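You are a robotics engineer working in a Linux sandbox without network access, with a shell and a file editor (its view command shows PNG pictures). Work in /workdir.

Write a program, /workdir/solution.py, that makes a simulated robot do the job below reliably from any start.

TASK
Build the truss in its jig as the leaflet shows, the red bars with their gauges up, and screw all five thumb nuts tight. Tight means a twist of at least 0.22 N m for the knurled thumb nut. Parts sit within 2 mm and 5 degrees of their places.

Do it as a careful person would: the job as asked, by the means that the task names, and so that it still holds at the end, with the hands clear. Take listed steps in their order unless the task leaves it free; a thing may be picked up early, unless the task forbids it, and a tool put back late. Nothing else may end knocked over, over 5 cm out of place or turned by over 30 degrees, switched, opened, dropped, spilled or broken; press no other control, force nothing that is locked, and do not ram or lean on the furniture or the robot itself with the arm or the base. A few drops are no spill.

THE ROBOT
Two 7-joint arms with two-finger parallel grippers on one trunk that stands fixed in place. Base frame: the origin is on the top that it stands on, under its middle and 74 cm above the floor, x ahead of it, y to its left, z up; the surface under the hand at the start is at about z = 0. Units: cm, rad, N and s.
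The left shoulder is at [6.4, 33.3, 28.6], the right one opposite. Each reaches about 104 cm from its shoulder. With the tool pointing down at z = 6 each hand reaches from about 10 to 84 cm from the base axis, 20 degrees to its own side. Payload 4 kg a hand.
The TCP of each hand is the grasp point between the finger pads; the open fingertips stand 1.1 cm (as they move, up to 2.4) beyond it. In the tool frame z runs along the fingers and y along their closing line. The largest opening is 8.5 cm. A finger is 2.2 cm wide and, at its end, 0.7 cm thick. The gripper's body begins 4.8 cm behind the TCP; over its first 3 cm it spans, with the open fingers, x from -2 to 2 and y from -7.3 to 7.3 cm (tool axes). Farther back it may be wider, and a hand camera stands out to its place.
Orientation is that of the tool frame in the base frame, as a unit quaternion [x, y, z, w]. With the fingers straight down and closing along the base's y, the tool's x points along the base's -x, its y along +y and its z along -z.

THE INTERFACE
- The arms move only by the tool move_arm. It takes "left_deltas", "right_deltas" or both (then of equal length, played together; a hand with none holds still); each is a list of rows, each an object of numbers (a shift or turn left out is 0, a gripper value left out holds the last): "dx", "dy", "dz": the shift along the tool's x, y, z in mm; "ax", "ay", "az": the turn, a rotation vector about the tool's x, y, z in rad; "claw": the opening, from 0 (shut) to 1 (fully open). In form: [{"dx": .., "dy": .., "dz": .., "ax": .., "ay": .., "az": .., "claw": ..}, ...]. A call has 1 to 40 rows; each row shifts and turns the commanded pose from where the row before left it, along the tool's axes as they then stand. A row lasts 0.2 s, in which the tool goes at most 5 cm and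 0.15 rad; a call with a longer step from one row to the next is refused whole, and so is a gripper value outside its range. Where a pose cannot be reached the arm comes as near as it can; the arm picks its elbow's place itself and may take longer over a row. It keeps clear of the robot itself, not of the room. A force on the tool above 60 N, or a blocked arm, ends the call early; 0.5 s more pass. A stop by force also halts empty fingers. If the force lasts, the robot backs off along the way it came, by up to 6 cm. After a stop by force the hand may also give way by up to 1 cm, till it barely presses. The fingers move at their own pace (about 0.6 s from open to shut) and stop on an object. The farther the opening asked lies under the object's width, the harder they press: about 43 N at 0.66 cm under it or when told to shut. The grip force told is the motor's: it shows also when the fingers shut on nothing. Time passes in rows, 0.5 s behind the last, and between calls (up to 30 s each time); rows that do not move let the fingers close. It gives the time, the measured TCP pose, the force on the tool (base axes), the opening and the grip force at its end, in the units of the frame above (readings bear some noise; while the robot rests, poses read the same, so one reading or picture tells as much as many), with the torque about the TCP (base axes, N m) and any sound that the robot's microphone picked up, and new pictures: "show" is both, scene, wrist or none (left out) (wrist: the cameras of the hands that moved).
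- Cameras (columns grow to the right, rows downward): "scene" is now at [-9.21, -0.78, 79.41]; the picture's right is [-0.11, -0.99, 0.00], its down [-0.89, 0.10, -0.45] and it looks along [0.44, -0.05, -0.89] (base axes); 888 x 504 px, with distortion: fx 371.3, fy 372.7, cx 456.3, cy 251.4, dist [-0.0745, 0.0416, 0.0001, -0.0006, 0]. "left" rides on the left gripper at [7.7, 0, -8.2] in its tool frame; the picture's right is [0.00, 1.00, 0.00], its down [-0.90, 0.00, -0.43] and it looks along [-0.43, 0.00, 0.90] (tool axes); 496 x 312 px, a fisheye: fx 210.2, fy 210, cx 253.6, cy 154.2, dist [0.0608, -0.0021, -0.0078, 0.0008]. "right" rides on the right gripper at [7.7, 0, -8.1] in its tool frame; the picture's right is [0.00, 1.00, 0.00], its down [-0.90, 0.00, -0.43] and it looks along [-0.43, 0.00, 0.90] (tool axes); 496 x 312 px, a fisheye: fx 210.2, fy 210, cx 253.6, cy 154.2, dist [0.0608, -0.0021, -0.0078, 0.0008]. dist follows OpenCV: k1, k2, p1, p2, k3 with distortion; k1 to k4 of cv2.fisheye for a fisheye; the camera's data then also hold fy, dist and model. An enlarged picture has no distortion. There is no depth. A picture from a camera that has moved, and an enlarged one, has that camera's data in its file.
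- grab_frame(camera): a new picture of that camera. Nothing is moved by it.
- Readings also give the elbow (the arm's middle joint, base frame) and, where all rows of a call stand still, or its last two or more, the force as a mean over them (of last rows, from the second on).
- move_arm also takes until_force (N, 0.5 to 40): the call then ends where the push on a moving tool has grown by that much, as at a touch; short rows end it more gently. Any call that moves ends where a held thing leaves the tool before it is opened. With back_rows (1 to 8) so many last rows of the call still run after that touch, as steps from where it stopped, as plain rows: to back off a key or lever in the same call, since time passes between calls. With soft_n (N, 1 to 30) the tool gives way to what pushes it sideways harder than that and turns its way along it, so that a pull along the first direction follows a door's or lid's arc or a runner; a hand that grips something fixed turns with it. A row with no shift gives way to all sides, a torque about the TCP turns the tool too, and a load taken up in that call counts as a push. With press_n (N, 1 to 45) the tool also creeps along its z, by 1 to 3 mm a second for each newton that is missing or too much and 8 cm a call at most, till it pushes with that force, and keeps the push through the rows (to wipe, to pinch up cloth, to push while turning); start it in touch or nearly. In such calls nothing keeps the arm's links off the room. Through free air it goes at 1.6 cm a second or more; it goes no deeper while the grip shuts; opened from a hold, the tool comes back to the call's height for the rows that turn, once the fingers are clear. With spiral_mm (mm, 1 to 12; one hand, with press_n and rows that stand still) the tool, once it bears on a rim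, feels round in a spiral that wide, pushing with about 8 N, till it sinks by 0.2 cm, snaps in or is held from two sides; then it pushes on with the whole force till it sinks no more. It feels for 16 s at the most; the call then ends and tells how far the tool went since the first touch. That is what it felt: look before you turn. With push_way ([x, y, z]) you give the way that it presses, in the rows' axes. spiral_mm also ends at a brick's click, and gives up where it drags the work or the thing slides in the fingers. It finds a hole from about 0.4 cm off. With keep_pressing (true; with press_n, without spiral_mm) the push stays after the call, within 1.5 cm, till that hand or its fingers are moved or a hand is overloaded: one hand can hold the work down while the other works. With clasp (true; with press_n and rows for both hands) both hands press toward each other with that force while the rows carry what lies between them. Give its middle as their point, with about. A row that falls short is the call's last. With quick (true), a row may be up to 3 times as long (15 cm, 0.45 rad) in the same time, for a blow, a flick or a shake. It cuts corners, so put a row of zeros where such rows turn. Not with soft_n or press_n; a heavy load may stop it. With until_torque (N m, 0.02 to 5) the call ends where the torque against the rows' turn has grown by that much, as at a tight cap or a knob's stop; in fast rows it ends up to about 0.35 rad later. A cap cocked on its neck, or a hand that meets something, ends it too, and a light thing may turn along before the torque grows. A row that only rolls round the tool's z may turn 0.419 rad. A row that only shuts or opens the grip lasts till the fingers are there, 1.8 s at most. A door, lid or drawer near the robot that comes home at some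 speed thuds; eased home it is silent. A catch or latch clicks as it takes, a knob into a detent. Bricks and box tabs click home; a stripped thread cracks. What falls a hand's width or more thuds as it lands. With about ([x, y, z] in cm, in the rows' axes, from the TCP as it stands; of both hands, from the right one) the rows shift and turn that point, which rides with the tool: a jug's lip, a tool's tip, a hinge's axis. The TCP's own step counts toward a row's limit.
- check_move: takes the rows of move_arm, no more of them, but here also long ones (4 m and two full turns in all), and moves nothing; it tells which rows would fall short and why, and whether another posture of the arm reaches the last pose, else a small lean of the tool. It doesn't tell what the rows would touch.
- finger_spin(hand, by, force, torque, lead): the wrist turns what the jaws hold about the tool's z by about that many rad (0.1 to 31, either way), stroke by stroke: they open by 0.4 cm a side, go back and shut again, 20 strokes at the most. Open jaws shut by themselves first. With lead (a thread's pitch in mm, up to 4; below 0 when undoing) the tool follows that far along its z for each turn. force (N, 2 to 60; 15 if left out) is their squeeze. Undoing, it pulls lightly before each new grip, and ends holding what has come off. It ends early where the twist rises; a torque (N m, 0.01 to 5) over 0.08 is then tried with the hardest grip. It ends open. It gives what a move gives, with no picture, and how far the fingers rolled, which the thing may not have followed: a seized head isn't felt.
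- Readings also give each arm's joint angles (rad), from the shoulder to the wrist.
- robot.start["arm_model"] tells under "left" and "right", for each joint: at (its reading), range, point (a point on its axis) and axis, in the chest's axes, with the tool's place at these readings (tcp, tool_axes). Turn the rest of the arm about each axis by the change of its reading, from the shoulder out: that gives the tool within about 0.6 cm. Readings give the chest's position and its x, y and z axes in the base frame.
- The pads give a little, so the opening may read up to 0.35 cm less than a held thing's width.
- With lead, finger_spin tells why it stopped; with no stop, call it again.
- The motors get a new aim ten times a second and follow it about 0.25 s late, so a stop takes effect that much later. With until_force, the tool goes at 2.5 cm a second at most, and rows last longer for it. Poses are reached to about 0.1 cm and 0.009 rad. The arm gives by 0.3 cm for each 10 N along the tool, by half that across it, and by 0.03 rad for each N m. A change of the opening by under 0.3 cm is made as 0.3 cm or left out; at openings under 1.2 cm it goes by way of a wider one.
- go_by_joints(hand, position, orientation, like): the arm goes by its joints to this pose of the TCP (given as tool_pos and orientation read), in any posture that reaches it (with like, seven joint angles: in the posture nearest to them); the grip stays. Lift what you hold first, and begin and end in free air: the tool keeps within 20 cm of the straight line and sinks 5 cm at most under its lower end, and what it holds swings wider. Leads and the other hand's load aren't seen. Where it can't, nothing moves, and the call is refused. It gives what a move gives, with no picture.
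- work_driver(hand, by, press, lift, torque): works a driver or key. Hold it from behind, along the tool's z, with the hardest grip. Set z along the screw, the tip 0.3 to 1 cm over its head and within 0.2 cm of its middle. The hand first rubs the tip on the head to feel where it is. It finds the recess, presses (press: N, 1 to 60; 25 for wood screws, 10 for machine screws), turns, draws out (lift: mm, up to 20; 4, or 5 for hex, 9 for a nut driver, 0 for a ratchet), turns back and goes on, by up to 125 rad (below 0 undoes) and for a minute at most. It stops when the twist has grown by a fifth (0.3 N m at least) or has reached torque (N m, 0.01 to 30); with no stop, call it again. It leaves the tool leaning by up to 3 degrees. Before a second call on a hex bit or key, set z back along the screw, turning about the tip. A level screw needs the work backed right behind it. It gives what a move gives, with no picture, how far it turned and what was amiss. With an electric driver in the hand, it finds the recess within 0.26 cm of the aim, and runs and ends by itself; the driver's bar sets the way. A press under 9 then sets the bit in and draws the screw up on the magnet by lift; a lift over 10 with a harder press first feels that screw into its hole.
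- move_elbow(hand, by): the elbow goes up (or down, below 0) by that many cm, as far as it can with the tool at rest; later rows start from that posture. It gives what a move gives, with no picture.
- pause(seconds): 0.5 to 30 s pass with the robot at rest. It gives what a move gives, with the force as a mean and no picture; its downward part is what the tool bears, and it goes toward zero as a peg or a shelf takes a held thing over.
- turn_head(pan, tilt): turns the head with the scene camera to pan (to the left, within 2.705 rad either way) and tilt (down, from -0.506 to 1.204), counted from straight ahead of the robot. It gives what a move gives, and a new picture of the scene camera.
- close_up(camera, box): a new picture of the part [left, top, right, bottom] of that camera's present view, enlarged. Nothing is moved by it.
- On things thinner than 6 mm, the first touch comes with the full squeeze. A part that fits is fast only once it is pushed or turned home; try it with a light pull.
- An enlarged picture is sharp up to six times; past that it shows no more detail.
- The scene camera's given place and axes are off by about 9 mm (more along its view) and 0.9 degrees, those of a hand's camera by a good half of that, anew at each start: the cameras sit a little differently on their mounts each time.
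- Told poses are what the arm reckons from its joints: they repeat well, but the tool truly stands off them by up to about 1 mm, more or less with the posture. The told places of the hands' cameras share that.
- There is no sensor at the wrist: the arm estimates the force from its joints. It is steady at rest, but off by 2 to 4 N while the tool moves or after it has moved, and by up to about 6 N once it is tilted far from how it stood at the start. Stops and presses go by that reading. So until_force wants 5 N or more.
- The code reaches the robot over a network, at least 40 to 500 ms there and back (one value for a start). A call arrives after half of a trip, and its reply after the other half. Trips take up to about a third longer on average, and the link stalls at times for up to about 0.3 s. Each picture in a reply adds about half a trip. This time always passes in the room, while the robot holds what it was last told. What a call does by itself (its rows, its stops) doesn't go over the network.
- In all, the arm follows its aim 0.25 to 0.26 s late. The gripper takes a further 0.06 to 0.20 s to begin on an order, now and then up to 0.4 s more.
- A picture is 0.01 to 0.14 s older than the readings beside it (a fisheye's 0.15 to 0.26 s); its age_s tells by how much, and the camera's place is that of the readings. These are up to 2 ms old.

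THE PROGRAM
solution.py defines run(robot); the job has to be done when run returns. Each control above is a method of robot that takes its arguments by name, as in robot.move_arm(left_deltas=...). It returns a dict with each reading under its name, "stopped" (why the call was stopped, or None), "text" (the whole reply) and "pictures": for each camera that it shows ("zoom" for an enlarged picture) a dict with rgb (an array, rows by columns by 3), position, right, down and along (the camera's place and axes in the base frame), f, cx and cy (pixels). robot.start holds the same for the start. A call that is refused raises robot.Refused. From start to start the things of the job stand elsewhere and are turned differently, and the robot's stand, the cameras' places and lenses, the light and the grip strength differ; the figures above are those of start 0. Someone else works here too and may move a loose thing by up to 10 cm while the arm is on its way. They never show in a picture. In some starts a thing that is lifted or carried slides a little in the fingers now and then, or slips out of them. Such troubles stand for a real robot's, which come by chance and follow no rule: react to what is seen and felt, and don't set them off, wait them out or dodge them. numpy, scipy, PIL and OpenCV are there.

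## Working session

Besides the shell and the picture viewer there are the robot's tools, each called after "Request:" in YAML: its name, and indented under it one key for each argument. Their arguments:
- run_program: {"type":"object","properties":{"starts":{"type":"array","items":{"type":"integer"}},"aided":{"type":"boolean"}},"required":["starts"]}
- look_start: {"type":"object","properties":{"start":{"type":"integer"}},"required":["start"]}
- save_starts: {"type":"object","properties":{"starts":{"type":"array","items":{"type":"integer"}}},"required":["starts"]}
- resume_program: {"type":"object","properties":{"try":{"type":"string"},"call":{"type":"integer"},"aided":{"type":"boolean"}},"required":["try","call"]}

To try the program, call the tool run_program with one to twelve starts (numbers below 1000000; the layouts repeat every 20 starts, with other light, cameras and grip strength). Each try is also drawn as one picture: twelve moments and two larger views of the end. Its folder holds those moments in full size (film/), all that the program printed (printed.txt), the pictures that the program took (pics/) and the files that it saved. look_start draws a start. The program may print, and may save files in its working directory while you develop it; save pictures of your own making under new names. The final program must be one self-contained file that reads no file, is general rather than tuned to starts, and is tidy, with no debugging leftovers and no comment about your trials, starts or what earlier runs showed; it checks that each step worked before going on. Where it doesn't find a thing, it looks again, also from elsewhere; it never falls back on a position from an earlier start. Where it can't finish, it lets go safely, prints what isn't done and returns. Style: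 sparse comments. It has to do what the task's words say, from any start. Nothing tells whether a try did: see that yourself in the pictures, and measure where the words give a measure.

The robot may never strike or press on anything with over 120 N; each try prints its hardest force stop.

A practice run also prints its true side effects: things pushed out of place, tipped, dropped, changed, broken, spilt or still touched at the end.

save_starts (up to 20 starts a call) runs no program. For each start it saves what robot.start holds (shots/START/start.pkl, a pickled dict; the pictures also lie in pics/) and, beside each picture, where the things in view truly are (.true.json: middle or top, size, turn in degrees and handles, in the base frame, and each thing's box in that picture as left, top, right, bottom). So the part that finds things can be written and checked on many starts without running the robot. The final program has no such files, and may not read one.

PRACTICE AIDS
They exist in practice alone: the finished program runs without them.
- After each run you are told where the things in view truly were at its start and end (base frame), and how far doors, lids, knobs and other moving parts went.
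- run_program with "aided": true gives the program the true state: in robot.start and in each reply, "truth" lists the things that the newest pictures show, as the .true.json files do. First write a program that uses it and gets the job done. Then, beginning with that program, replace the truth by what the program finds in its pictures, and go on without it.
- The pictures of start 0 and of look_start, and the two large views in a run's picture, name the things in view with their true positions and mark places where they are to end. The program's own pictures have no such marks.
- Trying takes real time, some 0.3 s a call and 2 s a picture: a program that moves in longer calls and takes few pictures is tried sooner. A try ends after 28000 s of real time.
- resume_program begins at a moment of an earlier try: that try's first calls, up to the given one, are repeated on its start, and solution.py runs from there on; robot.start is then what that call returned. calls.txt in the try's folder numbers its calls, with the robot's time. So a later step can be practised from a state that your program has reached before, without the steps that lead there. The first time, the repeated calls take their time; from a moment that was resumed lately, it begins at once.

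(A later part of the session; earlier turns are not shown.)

```bash
cd /workdir; cat src/a_geom.py; cat src/c_arm.py
```

```text
"""Builds the truss in its jig: plates, blue, white and red bars, hanger, thumb nuts.

Lengths are in cm. Poses are 4x4 matrices. A part's frame has its origin in the
middle of its underside; the jig's lies on the table under the hanger's nest.
"""
import re
from collections import Counter
from contextlib import suppress
from dataclasses import dataclass, replace
from itertools import chain, product, takewhile

import cv2
import numpy as np
from scipy.optimize import least_squares
from scipy.spatial.transform import Rotation

PI = np.pi


# ---------------------------------------------------------------- poses

def shift(x=0.0, y=0.0, z=0.0):
    pose = np.eye(4)
    pose[:3, 3] = x, y, z
    return pose


def turn(x=0.0, y=0.0, z=0.0):
    pose = np.eye(4)
    pose[:3, :3] = cv2.Rodrigues(np.array([x, y, z], float))[0]
    return pose


def inv(pose):
    return np.linalg.inv(pose)


def apply(pose, points):
    return np.asarray(points, float) @ pose[:3, :3].T + pose[:3, 3]


def rotvec(pose):
    return Rotation.from_matrix(pose[:3, :3]).as_rotvec()


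def norm(vectors):
    return np.linalg.norm(vectors, axis=-1)


def wrap(angle):
    return (angle + PI) % (2 * PI) - PI


def tilt(pose):
    return np.arccos(np.clip(pose[2, 2], -1, 1))


def heading(pose):
    return np.arctan2(pose[1, 0] - pose[0, 1], pose[0, 0] + pose[1, 1])


def levelled(pose):
    return shift(*pose[:3, 3]) @ turn(z=heading(pose))


def apart(a, b):
    return norm(a[:2, 3] - b[:2, 3])


def askew(a, b):
    return norm(rotvec(inv(a) @ b))


DOWN = turn(x=PI)


# ---------------------------------------------------------------- shapes

def ring(radius, count, x=0.0, y=0.0):
    angles = np.arange(count) * 2 * PI / count
    return np.c_[x + radius * np.cos(angles), y + radius * np.sin(angles)]


def rectangle(x0, x1, y0, y1):
    return np.array([[x0, y0], [x1, y0], [x1, y1], [x0, y1]], float)


def prism(outline, z0, z1):
    return np.array([[x, y, z] for z in (z0, z1) for x, y in outline])


def line_edge(a, b, z, count, room):
    """Edge samples: point, direction (the face lies to its left), room to the next edge."""
    a, b = np.array(a, float), np.array(b, float)
    along = (b - a) / norm(b - a)
    return np.array([[*(a + (b - a) * (i + 1) / (count + 1)), z, *along, 0, room] for i in range(count)])


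def polygon_edge(outline, z, count, room):
    return np.vstack([line_edge(a, b, z, count, room) for a, b in zip(outline, np.roll(outline, -1, 0))])


def arc_edge(x, y, z, radius, count, room, start=0.0, sweep=2 * PI):
    angles = start + (np.arange(count) + 0.5) * sweep / count
    way = np.sign(sweep)
    return np.array([[x + radius * c, y + radius * s, z, -way * s, way * c, 0, room]
                     for c, s in zip(np.cos(angles), np.sin(angles))])


def hole_edge(x, y, z, radius, count, room):
    return arc_edge(x, y, z, radius, count, room, sweep=-2 * PI)


def moved_edges(pose, edges):
    return np.c_[apply(pose, edges[:, :3]), edges[:, 3:6] @ pose[:3, :3].T, edges[:, 6]]


@dataclass(eq=False)
class Kind:
    name: str
    colour: str
    count: int
    outline: np.ndarray
    face: float             # height of the face that the outline bounds
    height: float
    edges: np.ndarray
    solids: list            # convex pieces
    symmetry: int
    width: float = 0.0      # between the fingers
    floor: float = 0.0      # how low the fingertips go on it
    holes: tuple = ()       # x, radius at the top and at the underside, room round it

    def like(self, pose, other):
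        """The pose, turned by the part's symmetry to be most like the other."""
        angle, step = heading(inv(pose) @ other), 2 * PI / self.symmetry
        return pose @ turn(z=angle if self is NUT else round(angle / step) * step)


NODE_PITCH, TRAY_TOP, BOARD_TOP, PLATE_TOP, BAR_TOP, STUD_TOP = 13.0, 0.8, 1.4, 2.6, 3.2, 4.1
NODES = NODE_PITCH * np.array([[-1, 0], [0, 0], [1, 0], [-0.5, 0.75 ** 0.5], [0.5, 0.75 ** 0.5]])
PINS = ring(1.5, 6)
KNOB, FLANGE = 1.4, 2.1


def make_jig():
    board = rectangle(-17, 17, -6.6, 15.4)
    rail = np.vstack([line_edge((-1.11, 2.675), (1.11, 2.675), 1.9, 4, 1.0),
                      line_edge((1.11, 2.255), (-1.11, 2.255), 1.75, 2, 0.16),
                      line_edge((1.11, 2.675), (1.11, 2.41), 1.9, 1, 0.3),
                      line_edge((-1.11, 2.41), (-1.11, 2.675), 1.9, 1, 0.3)])
    edges = [moved_edges(shift(*node) @ turn(z=k * PI / 3), rail) for node in NODES for k in range(6)]
    edges += [polygon_edge(rectangle(-1, 1, -5.64, -4.84)[::-1], PLATE_TOP, 3, 0.6),
              polygon_edge(board, BOARD_TOP, 16, 4.0)]
    return Kind("jig", "black", 1, board, BOARD_TOP, PLATE_TOP, np.vstack(edges), [prism(board, 0, BOARD_TOP)], 2)


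def make_plate():
    outline = ring(2.505, 6)
    edges = [polygon_edge(outline, 1.2, 10, 2.0), arc_edge(0, 0, 2.7, 0.185, 10, 0.15)]
    solids = [prism(outline, 0, 1.2), prism(ring(0.27, 8), 1.2, 2.7)]
    solids += [prism(ring(0.23, 6, *pin), 1.2, 1.75) for pin in PINS]
    return Kind("gusset plate", "white", 5, outline, 1.2, 2.7, np.vstack(edges), solids, 6, 4.4, 0.62)


def make_bar(name, colour, count):
    outline = rectangle(-5.55, 5.55, -0.44, 0.44)
    edges = [line_edge((-4.7, -0.44), (4.7, -0.44), 0.6, 14, 1.5),
             arc_edge(5, 0, 0.6, 0.6, 12, 1.5, -2.0, 4.0), hole_edge(5, 0, 0.6, 0.31, 12, 0.29)]
    edges = np.vstack(edges + [moved_edges(turn(z=PI), e) for e in edges])
    solids = [prism(piece, 0, 0.6) for piece in (rectangle(-5, 5, -0.44, 0.44), ring(0.6, 16, -5), ring(0.6, 16, 5))]
    holes = (-5, 0.31, 0.31, 0.29), (5, 0.31, 0.31, 0.29)
    return Kind(name, colour, count, outline, 0.6, 0.6, edges, solids, 2, 0.9, -0.25, holes)


def make_hanger():
    outline = rectangle(-2.44, 2.44, -1.33, 1.33)
    edges = [polygon_edge(outline, 0.6, 10, 2.0), hole_edge(-1.05, 0, 0.6, 0.61, 16, 0.7)]
    edges += [hole_edge(1.97, y, 0.6, 0.29, 10, 0.3) for y in (-0.75, 0.75)]
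    return Kind("load hanger", "green", 1, outline, 0.6, 0.6, np.vstack(edges), [prism(outline, 0, 0.6)], 1, 2.66, 0.08)


def make_nut():
    outline = ring(FLANGE, 24)
    edges = [arc_edge(0, 0, 0.33, FLANGE, 40, 2.0), arc_edge(0, 0, 1.6, 1.37, 24, 0.2),
             hole_edge(0, 0, 1.6, 0.32, 16, 0.8)]
    solids = [prism(outline, 0, 0.33), prism(ring(KNOB, 16), 0.33, 1.6)]
    return Kind("thumb nut", "yellow", 5, outline, 0.33, 1.6, np.vstack(edges), solids, 16, 2.7, 0.55, ((0, 0.32, 0.39, 0.8),))


JIG, PLATE, HANGER, NUT = make_jig(), make_plate(), make_hanger(), make_nut()
CHORD, PLAIN, GAUGED = make_bar("blue bar", "blue", 3), make_bar("white bar", "white", 2), make_bar("red bar", "red", 2)
# In its nest a plate's far edges melt into the rails, so there its pins help to place it.
NESTED = replace(PLATE, edges=np.vstack([PLATE.edges] + [hole_edge(*pin, 1.2, 0.23, 8, 0.18) for pin in PINS]))
BOARD_RIM = np.vstack([polygon_edge(JIG.outline - inset * np.sign(JIG.outline), BOARD_TOP, 50, 0)[:, :3]
                       for inset in (0.0, 0.4, 0.8, 1.2)])
BARS = (CHORD, PLAIN, GAUGED)
KINDS = (PLATE, *BARS, HANGER, NUT)


# ---------------------------------------------------------------- the hand

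OPENING = 8.5


def fingertip(gap):
    """How far the fingertips stand beyond the TCP."""
    return np.sqrt(5.7 ** 2 - (gap / 2 - 0.55) ** 2) - 3.3


def finger_thickness(above_tip):
    return np.interp(above_tip, (0.45, 0.55, 0.95, 3.0, 4.0), (0.72, 1.1, 1.35, 1.4, 2.5))


HAND_CORNERS = np.array([[x, side * y, z] for side in (1, -1) for x, y, z in
                         [(10, 2.3, -7.5), (9, 4.5, -14), (2, 6.8, -5), (-2, 6.8, -5), (-4, 3, -14), (4, 3, -30)]])


@dataclass(eq=False)
class Grasp:
    pose: np.ndarray        # of the tool in the part's frame
    width: float
    cost: float
    direct: bool = False    # the part can go to its seat in this grip
    underhand: bool = False


def grasps(kind):
    """Grasps from the part's top, upright or leaning about the closing line."""
    count = {PLATE: 6, NUT: 12}.get(kind, 2)
    spots = [(shift(), kind.width, 0.0)]
    if kind in BARS:
        spots += [(shift(x), kind.width, 0.8 * abs(x)) for x in (-2.3, 2.3, -3.4, 3.4)]
    elif kind is HANGER:
        spots = [(shift(-0.3), kind.width, 0.0)] + [(shift(x), kind.width, 1 + abs(x)) for x in (-2.5, -1.5, 1.5, 2.5)]
        spots += [(shift(y=y) @ turn(z=PI / 2), np.ptp(kind.outline[:, 0]), 2.5 + abs(y)) for y in (0, -1.2, 1.2)]
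    if kind.height < 1:
        spots += [(spot @ shift(z=0.33 - kind.floor), width, cost + 2.0) for spot, width, cost in spots]
    for (spot, width, cost), lean, k in product(spots, np.arange(-6, 7) * 0.085, range(count)):
        tips = spot @ shift(z=kind.floor + 1.1 * abs(np.sin(lean))) @ turn(z=2 * PI * k / count)
        yield Grasp(tips @ DOWN @ turn(y=lean) @ shift(z=-fingertip(width)), width,
                    cost + 2.5 * abs(lean) + 0.4 * (lean != 0), direct=cost < 2 and not (lean and kind is NUT))


def underhand_grasps(kind):
    """Grasps from a part's side or underside that leave room for the other hand to take it from the top."""
    if kind in BARS:
        leans = np.arange(-2, 3) * 0.17
        frames = [(shift(x, 0, 0.3) @ turn(x=roll) @ turn(z=spin), 0.6 if roll else 0.9, 0.4)
                  for x, roll, spin in product((-3.4, -2.3, 2.3, 3.4), (-PI / 2, 0, PI / 2), (0, PI))]
    else:
        count, leans = {PLATE: 6, NUT: 24}.get(kind, 2), np.arange(-9, 10) * 0.17
        frames = [(shift(z=kind.face / 2) @ turn(z=PI / 2 + 2 * PI * k / count), np.ptp(kind.outline[:, 0]), 0.55)
                  for k in range(count)]
    for (frame, width, depth), lean in product(frames, leans):
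        pose = frame @ turn(y=lean) @ shift(z=depth - fingertip(width))
        if pose[2, 0] < 0.6:
            yield Grasp(pose, width, 1.5 * abs(lean) + 0.1 * abs(frame[0, 3]), underhand=True)


def all_grasps(kind):
    return [*grasps(kind), *underhand_grasps(kind)]


def hand_solids(gap):
    y, tip = gap / 2, fingertip(gap)
    finger = [prism(rectangle(-1.15, 1.15, y, y + 0.8), tip - 3.9, tip),
              np.vstack([prism(rectangle(-0.8, 0.8, y + 0.5, y + 1.4), tip - 3, tip - 1.6),
                         prism(rectangle(-1.5, 1.5, y + 0.45, y + 2.5), tip - 5.5, tip - 3.9)]),
              np.vstack([prism(rectangle(-2, 2, y + 0.45, y + 2.5), tip - 5.5, tip - 3.9),
                         prism(rectangle(-2, 2, 0.7, 7.3), -10, -9)])]
    return finger + [solid * [1, -1, 1] for solid in finger] + [prism(rectangle(-2.1, 2.1, -4, 4), -7, -4.8)]


# ---------------------------------------------------------------- moving

class Trouble(Exception):
    """A step did not go as meant."""


WRIST = 30.95               # from the wrist's centre to the TCP
NEAR_BOX = (138, 40, 370, 272)
WIDE_BOX = (74, 4, 434, 244)


class Arm:
    def __init__(self, robot, name):
        self.robot, self.name = robot, name
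        self.side = 1 if name == "left" else -1
        joints = np.array(robot.start["arm_model"][name]["point"]) + robot.start["chest position"]
        self.shoulder = np.r_[joints[0, :2], joints[1, 2]]
        self.correction = np.eye(4)
        self.note(robot.start)
        self.aim = self.tool
        self.mount = None

    def note(self, reply):
        self.reply = reply
        self.tool = shift(*self.reading("tool_pos"))
        self.tool[:3, :3] = Rotation.from_quat(self.reading("orientation")).as_matrix()
        self.gap = self.reading("finger_gap")

    def reading(self, what):
        return self.reply[f"{self.name}_{what}"]

    def look(self, box=NEAR_BOX):
        picture = self.robot.close_up(camera=self.name, box=list(box))["pictures"]["zoom"]
        view = View(picture, self.correction)
        if self.mount is None:
            self.note(self.robot.pause(seconds=0.5))
            self.mount = inv(self.tool) @ view.told
        view.tool = view.told @ inv(self.mount)
        view.clear = view.without(apply(view.tool, solid) for solid in hand_solids(self.gap))
        keep(view, self)  #DEV
        return view

    def polar(self, pose):
        """Wrist radius and bearing round the shoulder, TCP height, roll from the bearing, and lean."""
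        wrist = pose[:3, 3] - WRIST * pose[:3, 2] - self.shoulder
        bearing = np.arctan2(wrist[1], wrist[0])
        upright = turn(z=-bearing) @ pose @ DOWN
        roll = heading(upright)
        return np.r_[norm(wrist[:2]), bearing, pose[2, 3], roll, rotvec(upright @ turn(z=-roll))[:2]]

    def from_polar(self, radius, bearing, z, roll, lean_x=0.0, lean_y=0.0):
        pose = turn(z=bearing) @ turn(lean_x, lean_y) @ turn(z=roll) @ DOWN
        pose[:2, 3] = self.shoulder[:2] + radius * np.array([np.cos(bearing), np.sin(bearing)]) + WRIST * pose[:2, 2]
        pose[2, 3] = z
        return pose

    def stretch(self, pose):
        return norm(pose[:3, 3] - WRIST * pose[:3, 2] - self.shoulder)

    def route(self, goals, height, start=None):
        """Up to the height, across by way of the goals but wide of the shoulder, and down to the last."""
        stops = np.array([self.polar(pose) for pose in [self.aim if start is None else start, *goals]])
        stops[:, 2] = np.maximum(stops[:, 2], height)
        if start is None and abs(stops[0, 3]) > 2.3 and stops[0, 3] * self.side * self.reading("joint angles")[6] > 0:
            stops[0, 3] -= 2 * PI * np.sign(stops[0, 3])
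        path = []
        for a, b in zip(stops, stops[1:]):
            first, last = a[0] * np.exp(1j * a[1]), b[0] * np.exp(1j * b[1])
            legs = int(max(abs(b[1] - a[1]) / 0.3, abs(b[3] - a[3]) / 0.7, norm(b[4:] - a[4:]) / 0.2)) + 1
            for share in np.linspace(0, 1, legs + 1):
                wrist = first + (last - first) * share
                radius = max(abs(wrist), min(a[0], b[0], 28.0))
                path.append(self.from_polar(radius, np.angle(wrist), *(a + (b - a) * share)[2:]))
        return path + [goals[-1]]

    def rows(self, path, step, swing):
        rows, here = [], self.aim
        for goal in path:
            travel, spin = goal[:3, 3] - here[:3, 3], rotvec(inv(here) @ goal)
            count = int(np.ceil(max(norm(travel) / step, norm(spin) / swing) - 1e-4))
            for i in range(count):
                axes = (here @ turn(*spin * i / count))[:3, :3]
                values = np.r_[10 * travel @ axes, spin] / count
                rows.append(dict(zip(("dx", "dy", "dz", "ax", "ay", "az"), values.tolist())))
            here = goal
        return rows

    def can_follow(self, path):
        rows = self.rows(path, 100.0, 1.5)
        try:
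            return not rows or "short" not in self.robot.check_move(**{f"{self.name}_deltas": rows})["text"]
        except self.robot.Refused:
            return False

    def send(self, rows, **options):
        for first in range(0, len(rows), 40):
            self.note(self.robot.move_arm(**{f"{self.name}_deltas": rows[first:first + 40]}, **options))
            if self.reply["stopped"] or "short" in self.reply["text"]: log('   stop', (self.reply["stopped"] or '').split(';')[0].replace('the force on the tool changed by as much as was asked', 'touch'), [l for l in self.reply["text"].splitlines() if 'short' in l])  #DEV
            if self.reply["stopped"]:
                break
        return self.reply["stopped"]

    def follow(self, path, step=4.0, swing=0.145, gap=None, rest=0, **options):
        """Moves through the poses; returns why it stopped early, or None."""
        rows = self.rows(path, step, swing) + [{} for _ in range(rest)] or [{}]
        if gap is not None:
            rows[0]["claw"] = gap / OPENING
        stopped = self.send(rows, **options)
        self.aim = path[-1].copy()
        if apart(self.aim, self.tool) > 0.6 or askew(self.aim, self.tool) > 0.04:
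            self.aim = self.tool
            return stopped or "out of reach"
        if stopped or abs(self.aim[2, 3] - self.tool[2, 3]) > 0.6 + 0.04 * options.get("until_force", 0):
            self.aim[2, 3] = self.tool[2, 3]
            return stopped or "out of reach"
        if rest:
            drift = inv(self.aim) @ self.tool
            self.aim = self.aim @ shift(*0.4 * drift[:3, 3]) @ turn(*0.3 * rotvec(drift))
        return None

    def go(self, path, **options):
        stopped = self.follow(path, **options)
        if stopped:
            raise Trouble(f"the {self.name} arm stopped: {stopped}")

    def grip(self, gap):
        self.send([{"claw": float(np.clip(gap / OPENING, 0, 1))}])

    def home(self):
        return self.from_polar(33.0, 0.8 * self.side, 30.0, 0.0)

    def unwind(self):
        """Takes the plain elbow-up posture, high above the table."""
        radius, bearing, _, roll = self.polar(self.aim)[:4]
        self.follow([shift(z=max(0.0, 14 - self.aim[2, 3])) @ self.aim,
                     self.from_polar(min(radius, 36.0), bearing, 36.0, roll)])
        for outward in (0.4, 0.0, 0.8, -0.4):
            goal = self.from_polar(36.0, outward * self.side, 36.0, 0.0)
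            try:
                self.note(self.robot.go_by_joints(
                    hand=self.name, position=goal[:3, 3].tolist(),
                    orientation=Rotation.from_matrix(goal[:3, :3]).as_quat().tolist(),
                    like=[-outward, 0.12, 0.0, 1.56, 0.0, 1.46, 0.0]))
            except self.robot.Refused:
                continue
            self.aim = self.tool if self.reply["stopped"] else goal
            return
```

```bash
cd /workdir; sed -n 1,500p src/d_job.py
```

```text
# ---------------------------------------------------------------- the job

CARRY = 9.0                 # height of the TCP over the work
PLAY = 1.6                  # how much wider than a part the fingers open
SNUG = 0.7                  # the same where room is short
LOOK = 5.5                  # how far above a grasp the hand takes its close look
PITCH = 0.1
TIGHT = 0.4                 # N m
CONVINCING = 0.22           # evidence that a part is seated
JIG_VIEWS = [(-1.8, 0, 4.4, 22), (-0.9, 9, 3, 13), (0.0, 0, 9, 20), (0.9, -9, 3, 13), (1.8, 0, 1, 16)]   # roll, x, y, z


@dataclass(eq=False)
class Seat:
    kind: Kind
    pose: np.ndarray        # in the jig's frame
    nodes: tuple = ()       # the plates that carry it
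    filled: bool = False
    tight: bool = False
    checked: bool = False   # looked at once more before the nuts go on
    lift: float = 0.0       # how far a nut has yet to go down
    slides: int = 0         # tries in a row that only made room round a part
    tries: int = 0

    @property
    def done(self):
        return self.tight if self.kind is NUT else self.filled


@dataclass(eq=False)
class Part:
    kind: Kind
    pose: np.ndarray
    support: float
    clutter: np.ndarray     # spots nearby that fingers should keep off
    sure: bool = False      # measured from two sides

    @property
    def doubtful(self):
        return is_doubtful(self)

    @property
    def points(self):
        return np.vstack(solids_at(self.kind, self.pose))

    @property
    def level(self):
        return abs(self.pose[2, 0]) < 0.1 and (abs(self.pose[2, 1]) < 0.1 or self.kind in BARS)


@dataclass(eq=False)
class Held:
    arm: Arm
    kind: Kind
    pose: np.ndarray        # in the tool's frame
    width: float
    bumped: bool = False


def leaflet():
    seats = [Seat(PLATE, shift(*node, BOARD_TOP)) for node in NODES]
    for kind, pairs in ((CHORD, [(0, 1), (1, 2), (3, 4)]), (PLAIN, [(3, 1), (4, 2)]), (GAUGED, [(0, 3), (1, 4)])):
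        for a, b in pairs:
            dx, dy = NODES[b] - NODES[a]
            seats.append(Seat(kind, shift(*(NODES[a] + NODES[b]) / 2, PLATE_TOP) @ turn(z=np.arctan2(dy, dx)), (a, b)))
    seats.append(Seat(HANGER, shift(0, -3.27, PLATE_TOP) @ turn(z=PI / 2), (1,)))
    return seats + [Seat(NUT, shift(*node, BAR_TOP), (i,)) for i, node in enumerate(NODES)]


def spare_spots(kind):
    x, y = (8.5, -4.9) if kind in BARS else (13.6, 11.6)
    return [Seat(kind, shift(side * x, y, BOARD_TOP) @ turn(z=angle))
            for side in (1, -1) for angle in (np.arange(6) * PI / 3 if kind is HANGER else [0.0])]


def cloth_round(view, pose):
    spots = np.vstack([ring(radius, 24, *pose[:2, 3]) for radius in (2.9, 3.6, 4.3)])
    spots = np.c_[spots, np.full(len(spots), pose[2, 3] + 0.7)]
    red, green, blue = np.log(sample(view.rgb, view.project(spots)) + 20).T
    return spots[(np.maximum(red, blue) - green > 0.25) & (sample(view.clear, view.project(spots)) > 0)]


def banks_round(view, pose):
    """Points on what borders the bare green table, closest along its rims."""
    grid = np.dstack(np.mgrid[-8:8:0.1, -8:8:0.1]) + pose[:2, 3]
    levels = [np.dstack([grid, np.full(grid.shape[:2], z)]) for z in (0.0, TRAY_TOP)]
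    green = np.maximum(*(view.tint_at("green", level) for level in levels))
    seen = np.minimum(*(sample(view.clear, view.project(level)) for level in levels)) > 0
    table = np.percentile(green * seen * (green < FAINTEST["green"]), 95)
    bare = cv2.medianBlur(np.uint8(seen & (green > table / 2)), 5)
    chosen = cv2.dilate(bare, None)
    chosen[::4, ::4] = 1
    return levels[1][seen & (green < table / 2) & (chosen > bare)]


def seen_part(view, kind, fit, known):
    """The part with the clutter round it, but for the known solids."""
    spots = cloth_round(view, fit.pose)
    if apply(fit.pose, [0, 0, kind.face / 2])[2] < TRAY_TOP - 0.1:
        spots = np.vstack([spots, banks_round(view, fit.pose)])
    clear = cv2.erode(view.without(solids_at(kind, fit.pose) + known), np.ones((9, 9), np.uint8))
    return Part(kind, fit.pose, fit.support, spots[sample(clear, view.project(spots)) > 0])


def near(parts, part):
    return [other for other in parts if other.kind is part.kind and apart(other.pose, part.pose) < 1.5]


def misfit(kind, pose, target):
    """How far any point of the part's outline is from its place: sideways, and in height."""
    offsets = apply(kind.like(pose, target), prism(kind.outline, 0, 0)) - apply(target, prism(kind.outline, 0, 0))
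    return norm(offsets[:, :2]).max(), np.abs(offsets[:, 2]).max()


def cheapest(options):
    """The options of finite cost, best first, without their costs."""
    return [option[1:] for option in sorted(options, key=lambda option: option[0]) if option[0] < np.inf]


def flanks(obstacles, tool, width):
    """How far the obstacles beside a part are from the fingers that hold it: edgewise and outward."""
    x, y, z = apply(inv(tool), obstacles).T
    gaps = np.c_[np.abs(x) - 1.1, np.abs(y) - width / 2 - finger_thickness(fingertip(width) - z)]
    return gaps[(z < fingertip(width)) & (np.abs(y) > width / 2 - 0.1)]


def crowding(obstacles, tool, width, play):
    """How near the open fingers would come to other things, or how far into them."""
    outside = flanks(obstacles, tool, width) - (0, play / 2)
    return (0.4 - norm(np.maximum(outside, 0)) - np.minimum(outside.max(1), 0)).max(initial=0.0)


def berth(obstacles, tool, width):
    """The room that each finger has to open."""
    edgewise, outward = flanks(obstacles, tool, width).T
    return outward[edgewise < 0.15].min(initial=0.8 * PLAY)


class Job:
    def __init__(self, robot):
        self.robot = robot
        self.arms = [Arm(robot, "left"), Arm(robot, "right")]
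        self.seats = leaflet()
        self.loose = []
        self.duds = []          # sightings that came to nothing
        self.misses = []        # poses of the fingertips at which a grasp failed
        self.jig = None
        self.back = 0.0         # the leaflet's foot stands behind this x
        self.lens = robot.start["pictures"]["scene"]
        self.scene_correction = np.eye(4)
        self.held = None

    # ------------------------------------------------------------ planning

    def strain(self, arm, tool):
        """How ill a tool pose suits the arm and the room; infinite where it cannot be."""
        stretch = arm.stretch(tool)
        if not 24.9 < stretch < 71.5:
            return np.inf
        corners = apply(tool, HAND_CORNERS)
        room = min(corners[:, 2].min() - 4.0, norm(corners[:, :2] - (1, 0)).min() - 5.0,
                   (0.87 * (self.back - corners[:, 0]) + 0.5 * corners[:, 2] + 99 * (corners[:, 2] > 29)).min(),
                   *(norm(corners[:, :2] - other.shoulder[:2]).min() - 6.0 for other in self.arms))
        roll, sideways, inward = arm.polar(tool)[3:]
        if room < 0 or abs(roll) > 2.7:
            return np.inf
        excess = np.maximum([2 - room, 27 - stretch, stretch - 62, abs(roll) - 2.0, inward], 0)
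        return excess @ (0.4, 0.15, 0.06, 1.0, 1.5) + 0.06 * abs(roll) + 0.5 * abs(sideways)

    def hover(self, goal, seat):
        """From here the camera sees both what the hand holds and where it belongs."""
        ahead = goal[:2, 0] / norm(goal[:2, 0])
        lead = max(((self.jig @ self.seats[node].pose - goal)[:2, 3] @ ahead for node in seat.nodes), default=0.0)
        return shift(*min(lead - 2.5, -0.5) * ahead, max(CARRY - goal[2, 3], 3.0)) @ goal

    def placings(self, arm, seat, hold):
        """The part's poses at the seat, best first, each with its cost."""
        options = []
        for k in range(seat.kind.symmetry):
            place = self.jig @ seat.pose @ turn(z=2 * PI * k / seat.kind.symmetry)
            goal = place @ inv(hold)
            tools = [goal, self.hover(goal, seat)]
            if seat.kind is NUT and seat.nodes:
                tools += [place @ turn(z=-angle) @ inv(hold) for angle in (0.8, 1.6, 2.4)]
            options.append((2 * np.mean([self.strain(arm, tool) for tool in tools]), place))
        return sorted(options, key=lambda option: option[0])

    def obstacles(self, part, radius=8.0):
        """Points on the things round the part."""
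        things = [(other.kind, other.pose) for other in self.loose if other is not part]
        things += [(seat.kind, self.jig @ seat.pose) for seat in self.seats if seat.filled] + [(JIG, self.jig)]
        points = [apply(pose, np.vstack([kind.edges[:, :3], *kind.solids])) for kind, pose in things]
        points = np.vstack([*points, apply(self.jig, BOARD_RIM)])
        nearby = (norm(points - part.pose[:3, 3]) < radius) & (points[:, 2] > part.points[:, 2].min() + 0.2)
        return np.vstack([points[nearby], part.clutter])

    def pickings(self, part, seat):
        """Ways to take the part, best first; the best let it go straight to the seat."""
        options, obstacles = [], self.obstacles(part)
        for arm, grasp in product(self.arms, all_grasps(part.kind)):
            tool = part.pose @ grasp.pose
            slant = PI - tilt(tool)
            if slant > 0.8:
                continue
            cost = grasp.cost + self.strain(arm, tool) + self.strain(arm, shift(z=LOOK) @ tool)
            if cost < np.inf:
                cost += sum(5 * crowding(obstacles, tool, grasp.width, play) for play in (PLAY, SNUG))
                cost += (5 if grasp.underhand else 1.5) * abs(tool[2, 1])
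                cost += self.placings(arm, seat, inv(grasp.pose))[0][0] if grasp.direct else 1.0 + 2 * slant ** 2
                tips = tool @ shift(z=fingertip(grasp.width))
                cost += 3 * sum(apart(miss, tips) < 0.8 and abs(miss[:3, 1] @ tips[:3, 1]) > 0.9 for miss in self.misses)
                options.append((cost + 0.004 * apart(arm.aim, tool) + 0.03 * askew(arm.aim, tool), arm, grasp))
        log('  options', len(options), [(round(c, 2), a.name, round(PI - tilt(g.pose), 2), round(g.cost, 2)) for c, a, g in sorted(options, key=lambda o: o[0])[:3]])  #DEV
        return cheapest(options)

    def way(self, arm, goal, then=(), height=CARRY):
        """A clear path to the goal from which the arm can go on through the further poses, or None."""
        for other in self.arms:
            if other is not arm:
                self.park(other)
        middle = arm.from_polar(40.0, -0.9 * arm.side, 12.0, 0.0)
        for _ in range(2):
            for goals, level in (([goal], height), ([goal], height + 7), ([middle, goal], height)):
                path = arm.route(goals, level)
                if all(self.clear_of_leaflet(pose) for pose in path[1:-1]) and arm.can_follow(path + list(then)):
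                    return path
            log('  no way', arm.name, goal[:3, 3], arm.polar(goal))  #DEV
            if not self.straighten(arm):
                break
        return None

    def clear_of_leaflet(self, tool):
        x, _, z = apply(tool, HAND_CORNERS).T
        return ((x < self.back + 0.577 * z) | (z > 29)).all()

    def park(self, arm):
        home = arm.home()
        if apart(arm.aim, home) > 3 and arm.follow(arm.route([home], 16.0)):
            arm.unwind()
            arm.follow(arm.route([home], 16.0))

    def straighten(self, arm):
        """Unwinds the arm if its elbow has swung far aside; tells whether it had."""
        joints = arm.reading("joint angles")
        twisted = abs(joints[2]) > 1.3 or abs(joints[4]) > 1.3
        if twisted:
            log('  straighten', joints)  #DEV
            arm.unwind()
        return twisted

    # ------------------------------------------------------------ finding

    def scene_view(self, offset, width):
        box = np.array([offset - width / 2, 0.04 - 0.28 * width, offset + width / 2, 0.04 + 0.28 * width])
        box = box * self.lens["f"] + [self.lens["cx"], self.lens["cy"]] * 2
        picture = self.robot.close_up(camera="scene", box=box.round().astype(int).tolist())["pictures"]["zoom"]
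        view = View(picture, self.scene_correction)
        keep(view, None)  #DEV
        return view

    def set_jig(self, pose):
        self.jig = shift(*pose[:2, 3]) @ turn(z=heading(pose))
        self.back = max(self.back, solids_at(JIG, self.jig)[0][:, 0].max() + 0.5)

    def overlook(self, arm, roll, x=0.0, y=4.4, height=20.0):
        spot = apply(self.jig, [x, y, height])
        bearing = np.arctan2(*(spot - arm.shoulder)[1::-1])
        goal = shift(*spot) @ turn(z=bearing + roll) @ shift(x=-3.5) @ DOWN
        radius, *rest = arm.polar(goal)
        path = self.way(arm, arm.from_polar(np.clip(radius, 26, 62), *rest))
        if path is None:
            return None
        arm.go(path, gap=None if self.held else OPENING, rest=2)
        return arm.look(WIDE_BOX)

    def spot_jig(self):
        for width in (1.1, 0.75, 1.6):
            fit = find_jig(self.scene_view(0.0, width))
            if fit:
                return self.set_jig(fit.pose)
        for arm in self.arms:
            for view in self.sweep(arm):
                fit = find_jig(view)
                if fit:
                    return self.set_jig(fit.pose)
        raise Trouble("the jig is not to be seen")

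    def calibrate_hand(self, arm):
        views, fits = [], []
        for roll, *spot in 3 * JIG_VIEWS:
            view = self.overlook(arm, roll * arm.side, *spot)
            fit = view and find_jig(view, self.jig)
            if not fit or fit.support < 0.7:
                continue
            if misfit(JIG, fit.pose, self.jig)[0] > 4.0:
                views, fits = [], []
            self.set_jig(fit.pose)
            views, fits = views[-4:] + [view], fits[-4:] + [fit]
            if len(views) == len(JIG_VIEWS):
                correction, jig = calibrate(views, fits)
                checks = [fit_pose(view, JIG, jig, STEADY) for view in views]
                log('cal', arm.name, correction[:3, 3], rotvec(correction), jig[:2, 3], round(heading(jig), 4), [(round(c.support, 2), round(misfit(JIG, c.pose, jig)[0], 2)) for c in checks])  #DEV
                if all(check.support > 0.7 and misfit(JIG, check.pose, jig)[0] < 0.4 for check in checks):
                    arm.correction = correction
                    return self.set_jig(jig)
        raise Trouble(f"the {arm.name} hand's camera does not make out the jig")

    def prepare(self):
        for arm in self.arms:
            arm.unwind()
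        self.robot.turn_head(pan=0.0, tilt=1.1)
        self.spot_jig()
        for arm in self.arms[::-1]:
            self.calibrate_hand(arm)
        self.park(self.arms[0])
        view = self.scene_view(-apply(self.jig, [0, 4.4, 0])[1] / 88, 0.7)
        fit = find_jig(view, self.jig)
        if fit and misfit(JIG, fit.pose, self.jig)[0] < 6:
            self.scene_correction = calibrate([view], [fit], self.jig)[0]
        log('scene cal', fit and fit.support, self.scene_correction[:3, 3])  #DEV
        self.survey(KINDS, tumbled=False)

    def is_built_in(self, view, kind, fit):
        """Whether the line of sight leads to a part in its seat, and not clearly to one on top of it."""
        spine = np.array([[x * (kind in BARS), 0, kind.face / 2] for x in (-5, 5)])
        leeway = (3.0, 0.45 + 0.01 * view.pose[2, 3], 1.0) if kind in BARS else 1.3
        plain = fit.support > 0.85 and (kind not in BARS or tilt(fit.pose) < 0.35)
        for seat in (seat for seat in self.seats if seat.filled and seat.kind is kind):
            seated = shift(z=seat.lift) @ self.jig @ seat.pose
            eye, pose = (inv(seated) @ view.pose)[:3, 3], inv(seated) @ fit.pose
            rays = apply(pose, spine) - eye
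            ends = eye + rays * (kind.face / 2 - eye[2]) / rays[:, 2:]
            if any(norm((ends - way) / leeway).max() < 1 for way in (spine, spine[::-1])):
                higher = plain and pose[2, 3] > 0.3 + 0.04 * norm(eye)
                models = (PLATE, NESTED) if kind is PLATE else (kind,)
                return not higher or any(fit_pose(view, model, seated, STEADY, 0.25).support > 0.88 for model in models)
        return False

    def on_jig(self, part):
        spot = (inv(self.jig) @ part.pose)[:2, 3]
        return (JIG.outline.min(0) < spot).all() and (spot < JIG.outline.max(0)).all()

    def under_truss(self, view):
        view.clear_below = view.without(self.built(self.seats[:5]))
        return view

    def loose_among(self, view, kind, fits):
        """The fits as parts, but for seated ones and for the leaflet's white margins."""
        known = self.built() + solids_at(JIG, self.jig)
        parts = [seen_part(view, kind, fit, known) for fit in fits if fit and not self.is_built_in(view, kind, fit)]
        return [part for part in parts if not (kind.colour == "white" and part.doubtful and part.pose[0, 3] > self.back)]

    def loose_in(self, view, kind, rise=0.0, tumbled=True):
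        return self.loose_among(view, kind, find_parts(self.under_truss(view), kind, rise, tumbled))

    def take_stock(self, view, kinds, tumbled=True):
        for kind in kinds:
            parts = [part for rise in (0.0, 2.0) for part in self.loose_in(view, kind, rise, tumbled)]
            for part in sorted(parts, key=lambda part: part.doubtful):
                level = [replace(other, pose=along_sight(view, other.pose, (part.pose - other.pose)[2, 3]))
                         for other in self.loose if other in parts]
                if not near(self.loose + level, part) and len(near(self.duds, part)) < 2:
                    self.loose.append(part)
                    log('  found', kind.name, part.pose[:3, 3], round(tilt(part.pose), 2), round(part.support, 2))  #DEV
                    if not part.doubtful:
                        self.back = max(self.back, solids_at(kind, part.pose)[0][:, 0].max())

    def survey(self, kinds, tumbled=True):
        for arm in self.arms:
            self.park(arm)
        self.loose = [part for part in self.loose if part.kind not in kinds]
        for offset in (-0.32, 0.32):
            self.take_stock(self.scene_view(offset, 0.9), kinds, tumbled)

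    def jig_views(self, arm):
        return (view for roll, x, y, _ in JIG_VIEWS[1:4] if (view := self.overlook(arm, roll, x, y, 18.0)))

    def view_from(self, arm, tool):
        if path := self.way(arm, tool):
            arm.go(path, gap=OPENING, rest=2)
            yield arm.look(WIDE_BOX)

    def sweep(self, arm):
        """Hand camera views of the table round the arm's foot."""
        for radius, outward in ((42, -0.8), (29, -0.9), (29, -0.3), (40, 0.3), (29, 0.4), (29, 1.0)):
            yield from self.view_from(arm, arm.from_polar(radius, outward * arm.side, 21.0, 0.0))

    def next_part(self, kind):
        """A part of the kind: first any that lies on the jig, then the surest and nearest."""
        def of_kind():
            return [part for part in self.loose if part.kind is kind]

        def rank(part):
            return len(near(self.duds, part)), not self.on_jig(part), part.doubtful, apart(part.pose, self.jig)

        if not of_kind():
            self.survey([kind])
        for arm in self.arms if kind in (PLATE, HANGER) else self.arms[::-1]:
            views = chain(self.jig_views(arm), self.sweep(arm))
            while not of_kind() and (view := next(views, None)):
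                self.take_stock(view, [kind])
        if not of_kind():
            self.duds = []
            raise Trouble(f"no {kind.name} is to be found")
        return min(of_kind(), key=rank)

    def built(self, but=()):
        return [solid for seat in self.seats if seat.filled and seat not in but
                for solid in solids_at(seat.kind, self.jig @ seat.pose)]

    def locate(self, view, seat, hidden):
        """Where the seat is in this close view, going by the jig and by the plates that carry it."""
        def near_part(solids):
            clear = view.without(solids + hidden)
            clear[int(0.72 * len(clear)):] = 0
            return clear

        starts = [shift(x, y) @ self.jig for x, y in [(0, 0), *ring(0.25, 6)]]
        fit = best_fit(view, JIG, self.jig, starts, slack=STEADY, search=0.25, clear=near_part(self.built()),
                       frame=self.jig @ seat.pose)
        log('   jig', round(fit.support, 2), round(fit.seen, 2), (fit.pose @ seat.pose - self.jig @ seat.pose)[:3, 3], rotvec(inv(self.jig) @ fit.pose))  #DEV
        if fit.support < 0.55 or misfit(JIG, fit.pose, self.jig)[0] > 0.6:
            return None
        if fit.support > 0.8:
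            self.set_jig(0.6 * self.jig + 0.4 * fit.pose)
        places = []
        for node in seat.nodes:
            nest = self.seats[node].pose
            plate = fit_pose(view, NESTED, fit.pose @ nest, (0.1, 0.1, 0.02, 0.003, 0.003, 0.03), 0.15,
                             near_part(self.built(self.seats[:5])))
            log('   plate', node, round(plate.support, 2), round(plate.seen, 2), (inv(fit.pose @ nest) @ plate.pose)[:3, 3], round(heading(inv(fit.pose @ nest) @ plate.pose), 3))  #DEV
            places.append((plate.pose @ inv(nest) if plate.support > 0.65 and plate.seen > 0.4 else fit.pose) @ seat.pose)
        if len(places) < 2:
            return places[0] if places else fit.pose @ seat.pose
        a, b = (apply(inv(fit.pose) @ place, [x, 0, 0]) for place, x in zip(places, (-5, 5)))
        return fit.pose @ shift(*(a + b) / 2) @ turn(z=np.arctan2(b[1] - a[1], b[0] - a[0]))

    def refind_jig(self, arm):
        for roll in (0.0, 1.2, -1.2):
            view = self.overlook(arm, roll)
            fit = view and find_jig(view, self.jig)
            if fit:
                log('  jig again', fit.support, fit.pose[:3, 3] - self.jig[:3, 3])  #DEV
                return self.set_jig(fit.pose)
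        raise Trouble("the jig is not where it was")

    def measure_hold(self, view):
        """Measures how the part sits in the fingers."""
        arm, kind, hold = self.held.arm, self.held.kind, self.held.pose
        guess = view.tool @ hold
        frame = view.tool @ shift(z=hold[2, 3] - kind.face)
        slides = [shift(), shift(x=0.7), shift(x=-0.7), shift(z=0.5), *(turn(y=y) for y in (0.15, -0.15, 0.35, -0.35))]
        firm, loose = (0.15, 0.1, 0.15, 0.005, 0.004, 0.02), (0.6, 0.1, 0.4, 0.01, 0.2, 0.02)
        starts = [frame @ slide @ inv(frame) @ guess for slide in slides]
        close, free = fit_expected(view, kind, guess, firm, loose, starts, frame=frame)
        fit = close if close.support > free.support - (0.02 if self.held.bumped else 0.08) else free
        log('   hold', round(fit.support, 2), round(fit.seen, 2), (inv(view.tool) @ fit.pose - hold)[:3, 3], rotvec(inv(view.tool) @ fit.pose @ inv(hold)), 'gap', arm.gap, 'free', round(free.support, 2), rotvec(inv(view.tool) @ free.pose @ inv(hold))[1].round(3))  #DEV
        if fit.support < 0.5 or arm.gap < kind.width - 0.5:
            raise Trouble(f"the {kind.name} is not in the fingers as it was")
        self.held.pose = inv(view.tool) @ kind.like(fit.pose, guess)
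        return self.held.pose

    # ------------------------------------------------------------ handling

    def approach(self, part, seat):
        for arm, grasp in self.pickings(part, seat)[:8]:
            self.straighten(arm)
            if path := self.way(arm, shift(z=LOOK) @ part.pose @ grasp.pose, [part.pose @ grasp.pose]):
                arm.go(path, gap=grasp.width + PLAY, rest=2)
                return arm, grasp
        self.duds.append(part)
        raise Trouble(f"a {part.kind.name} lies out of reach")

    def look_again(self, arm, part):
        """Finds the part anew from close by, or the nearest of its kind."""
        kind = part.kind
        self.loose.remove(part)
        view = self.under_truss(arm.look())
        parts = self.loose_among(view, kind, [fit_loose(view, kind, part.pose)])
        if not parts or parts[0].support < 0.88:
            parts += self.loose_in(view, kind, max(part.pose[2, 3] - 1.6, 0.0))
        if not parts:
            view = arm.look(WIDE_BOX)
            parts = self.loose_in(view, kind)
        if not parts:
            self.duds.append(part)
            raise Trouble(f"a {kind.name} is not where it was seen")
        found = min(parts, key=lambda found: apart(found.pose, part.pose) - 20 * found.support)
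        found.pose = kind.like(found.pose, part.pose)
        log('   look', round(found.support, 2), found.pose[:3, 3], (found.pose - part.pose)[:3, 3], rotvec(inv(part.pose) @ found.pose), round(tilt(found.pose), 3))  #DEV
        if found.doubtful and apart(found.pose, part.pose) < 3:
            found = self.look_aside(arm, view, found)
        if tilt(found.pose) < 0.045:
            found.pose = fit_pose(view, kind, levelled(found.pose), (0.3, 0.3, 0.3, 0.002, 0.002, 0.05), 0.12).pose
            log('   level', found.pose[:3, 3])  #DEV
        for other in self.loose:
            if apart(other.pose, found.pose) < 6 and not other.doubtful:
                fit = fit_pose(view, other.kind, other.pose, (0.5, 0.5, 0.5, 0.03, 0.06, 0.1))
```

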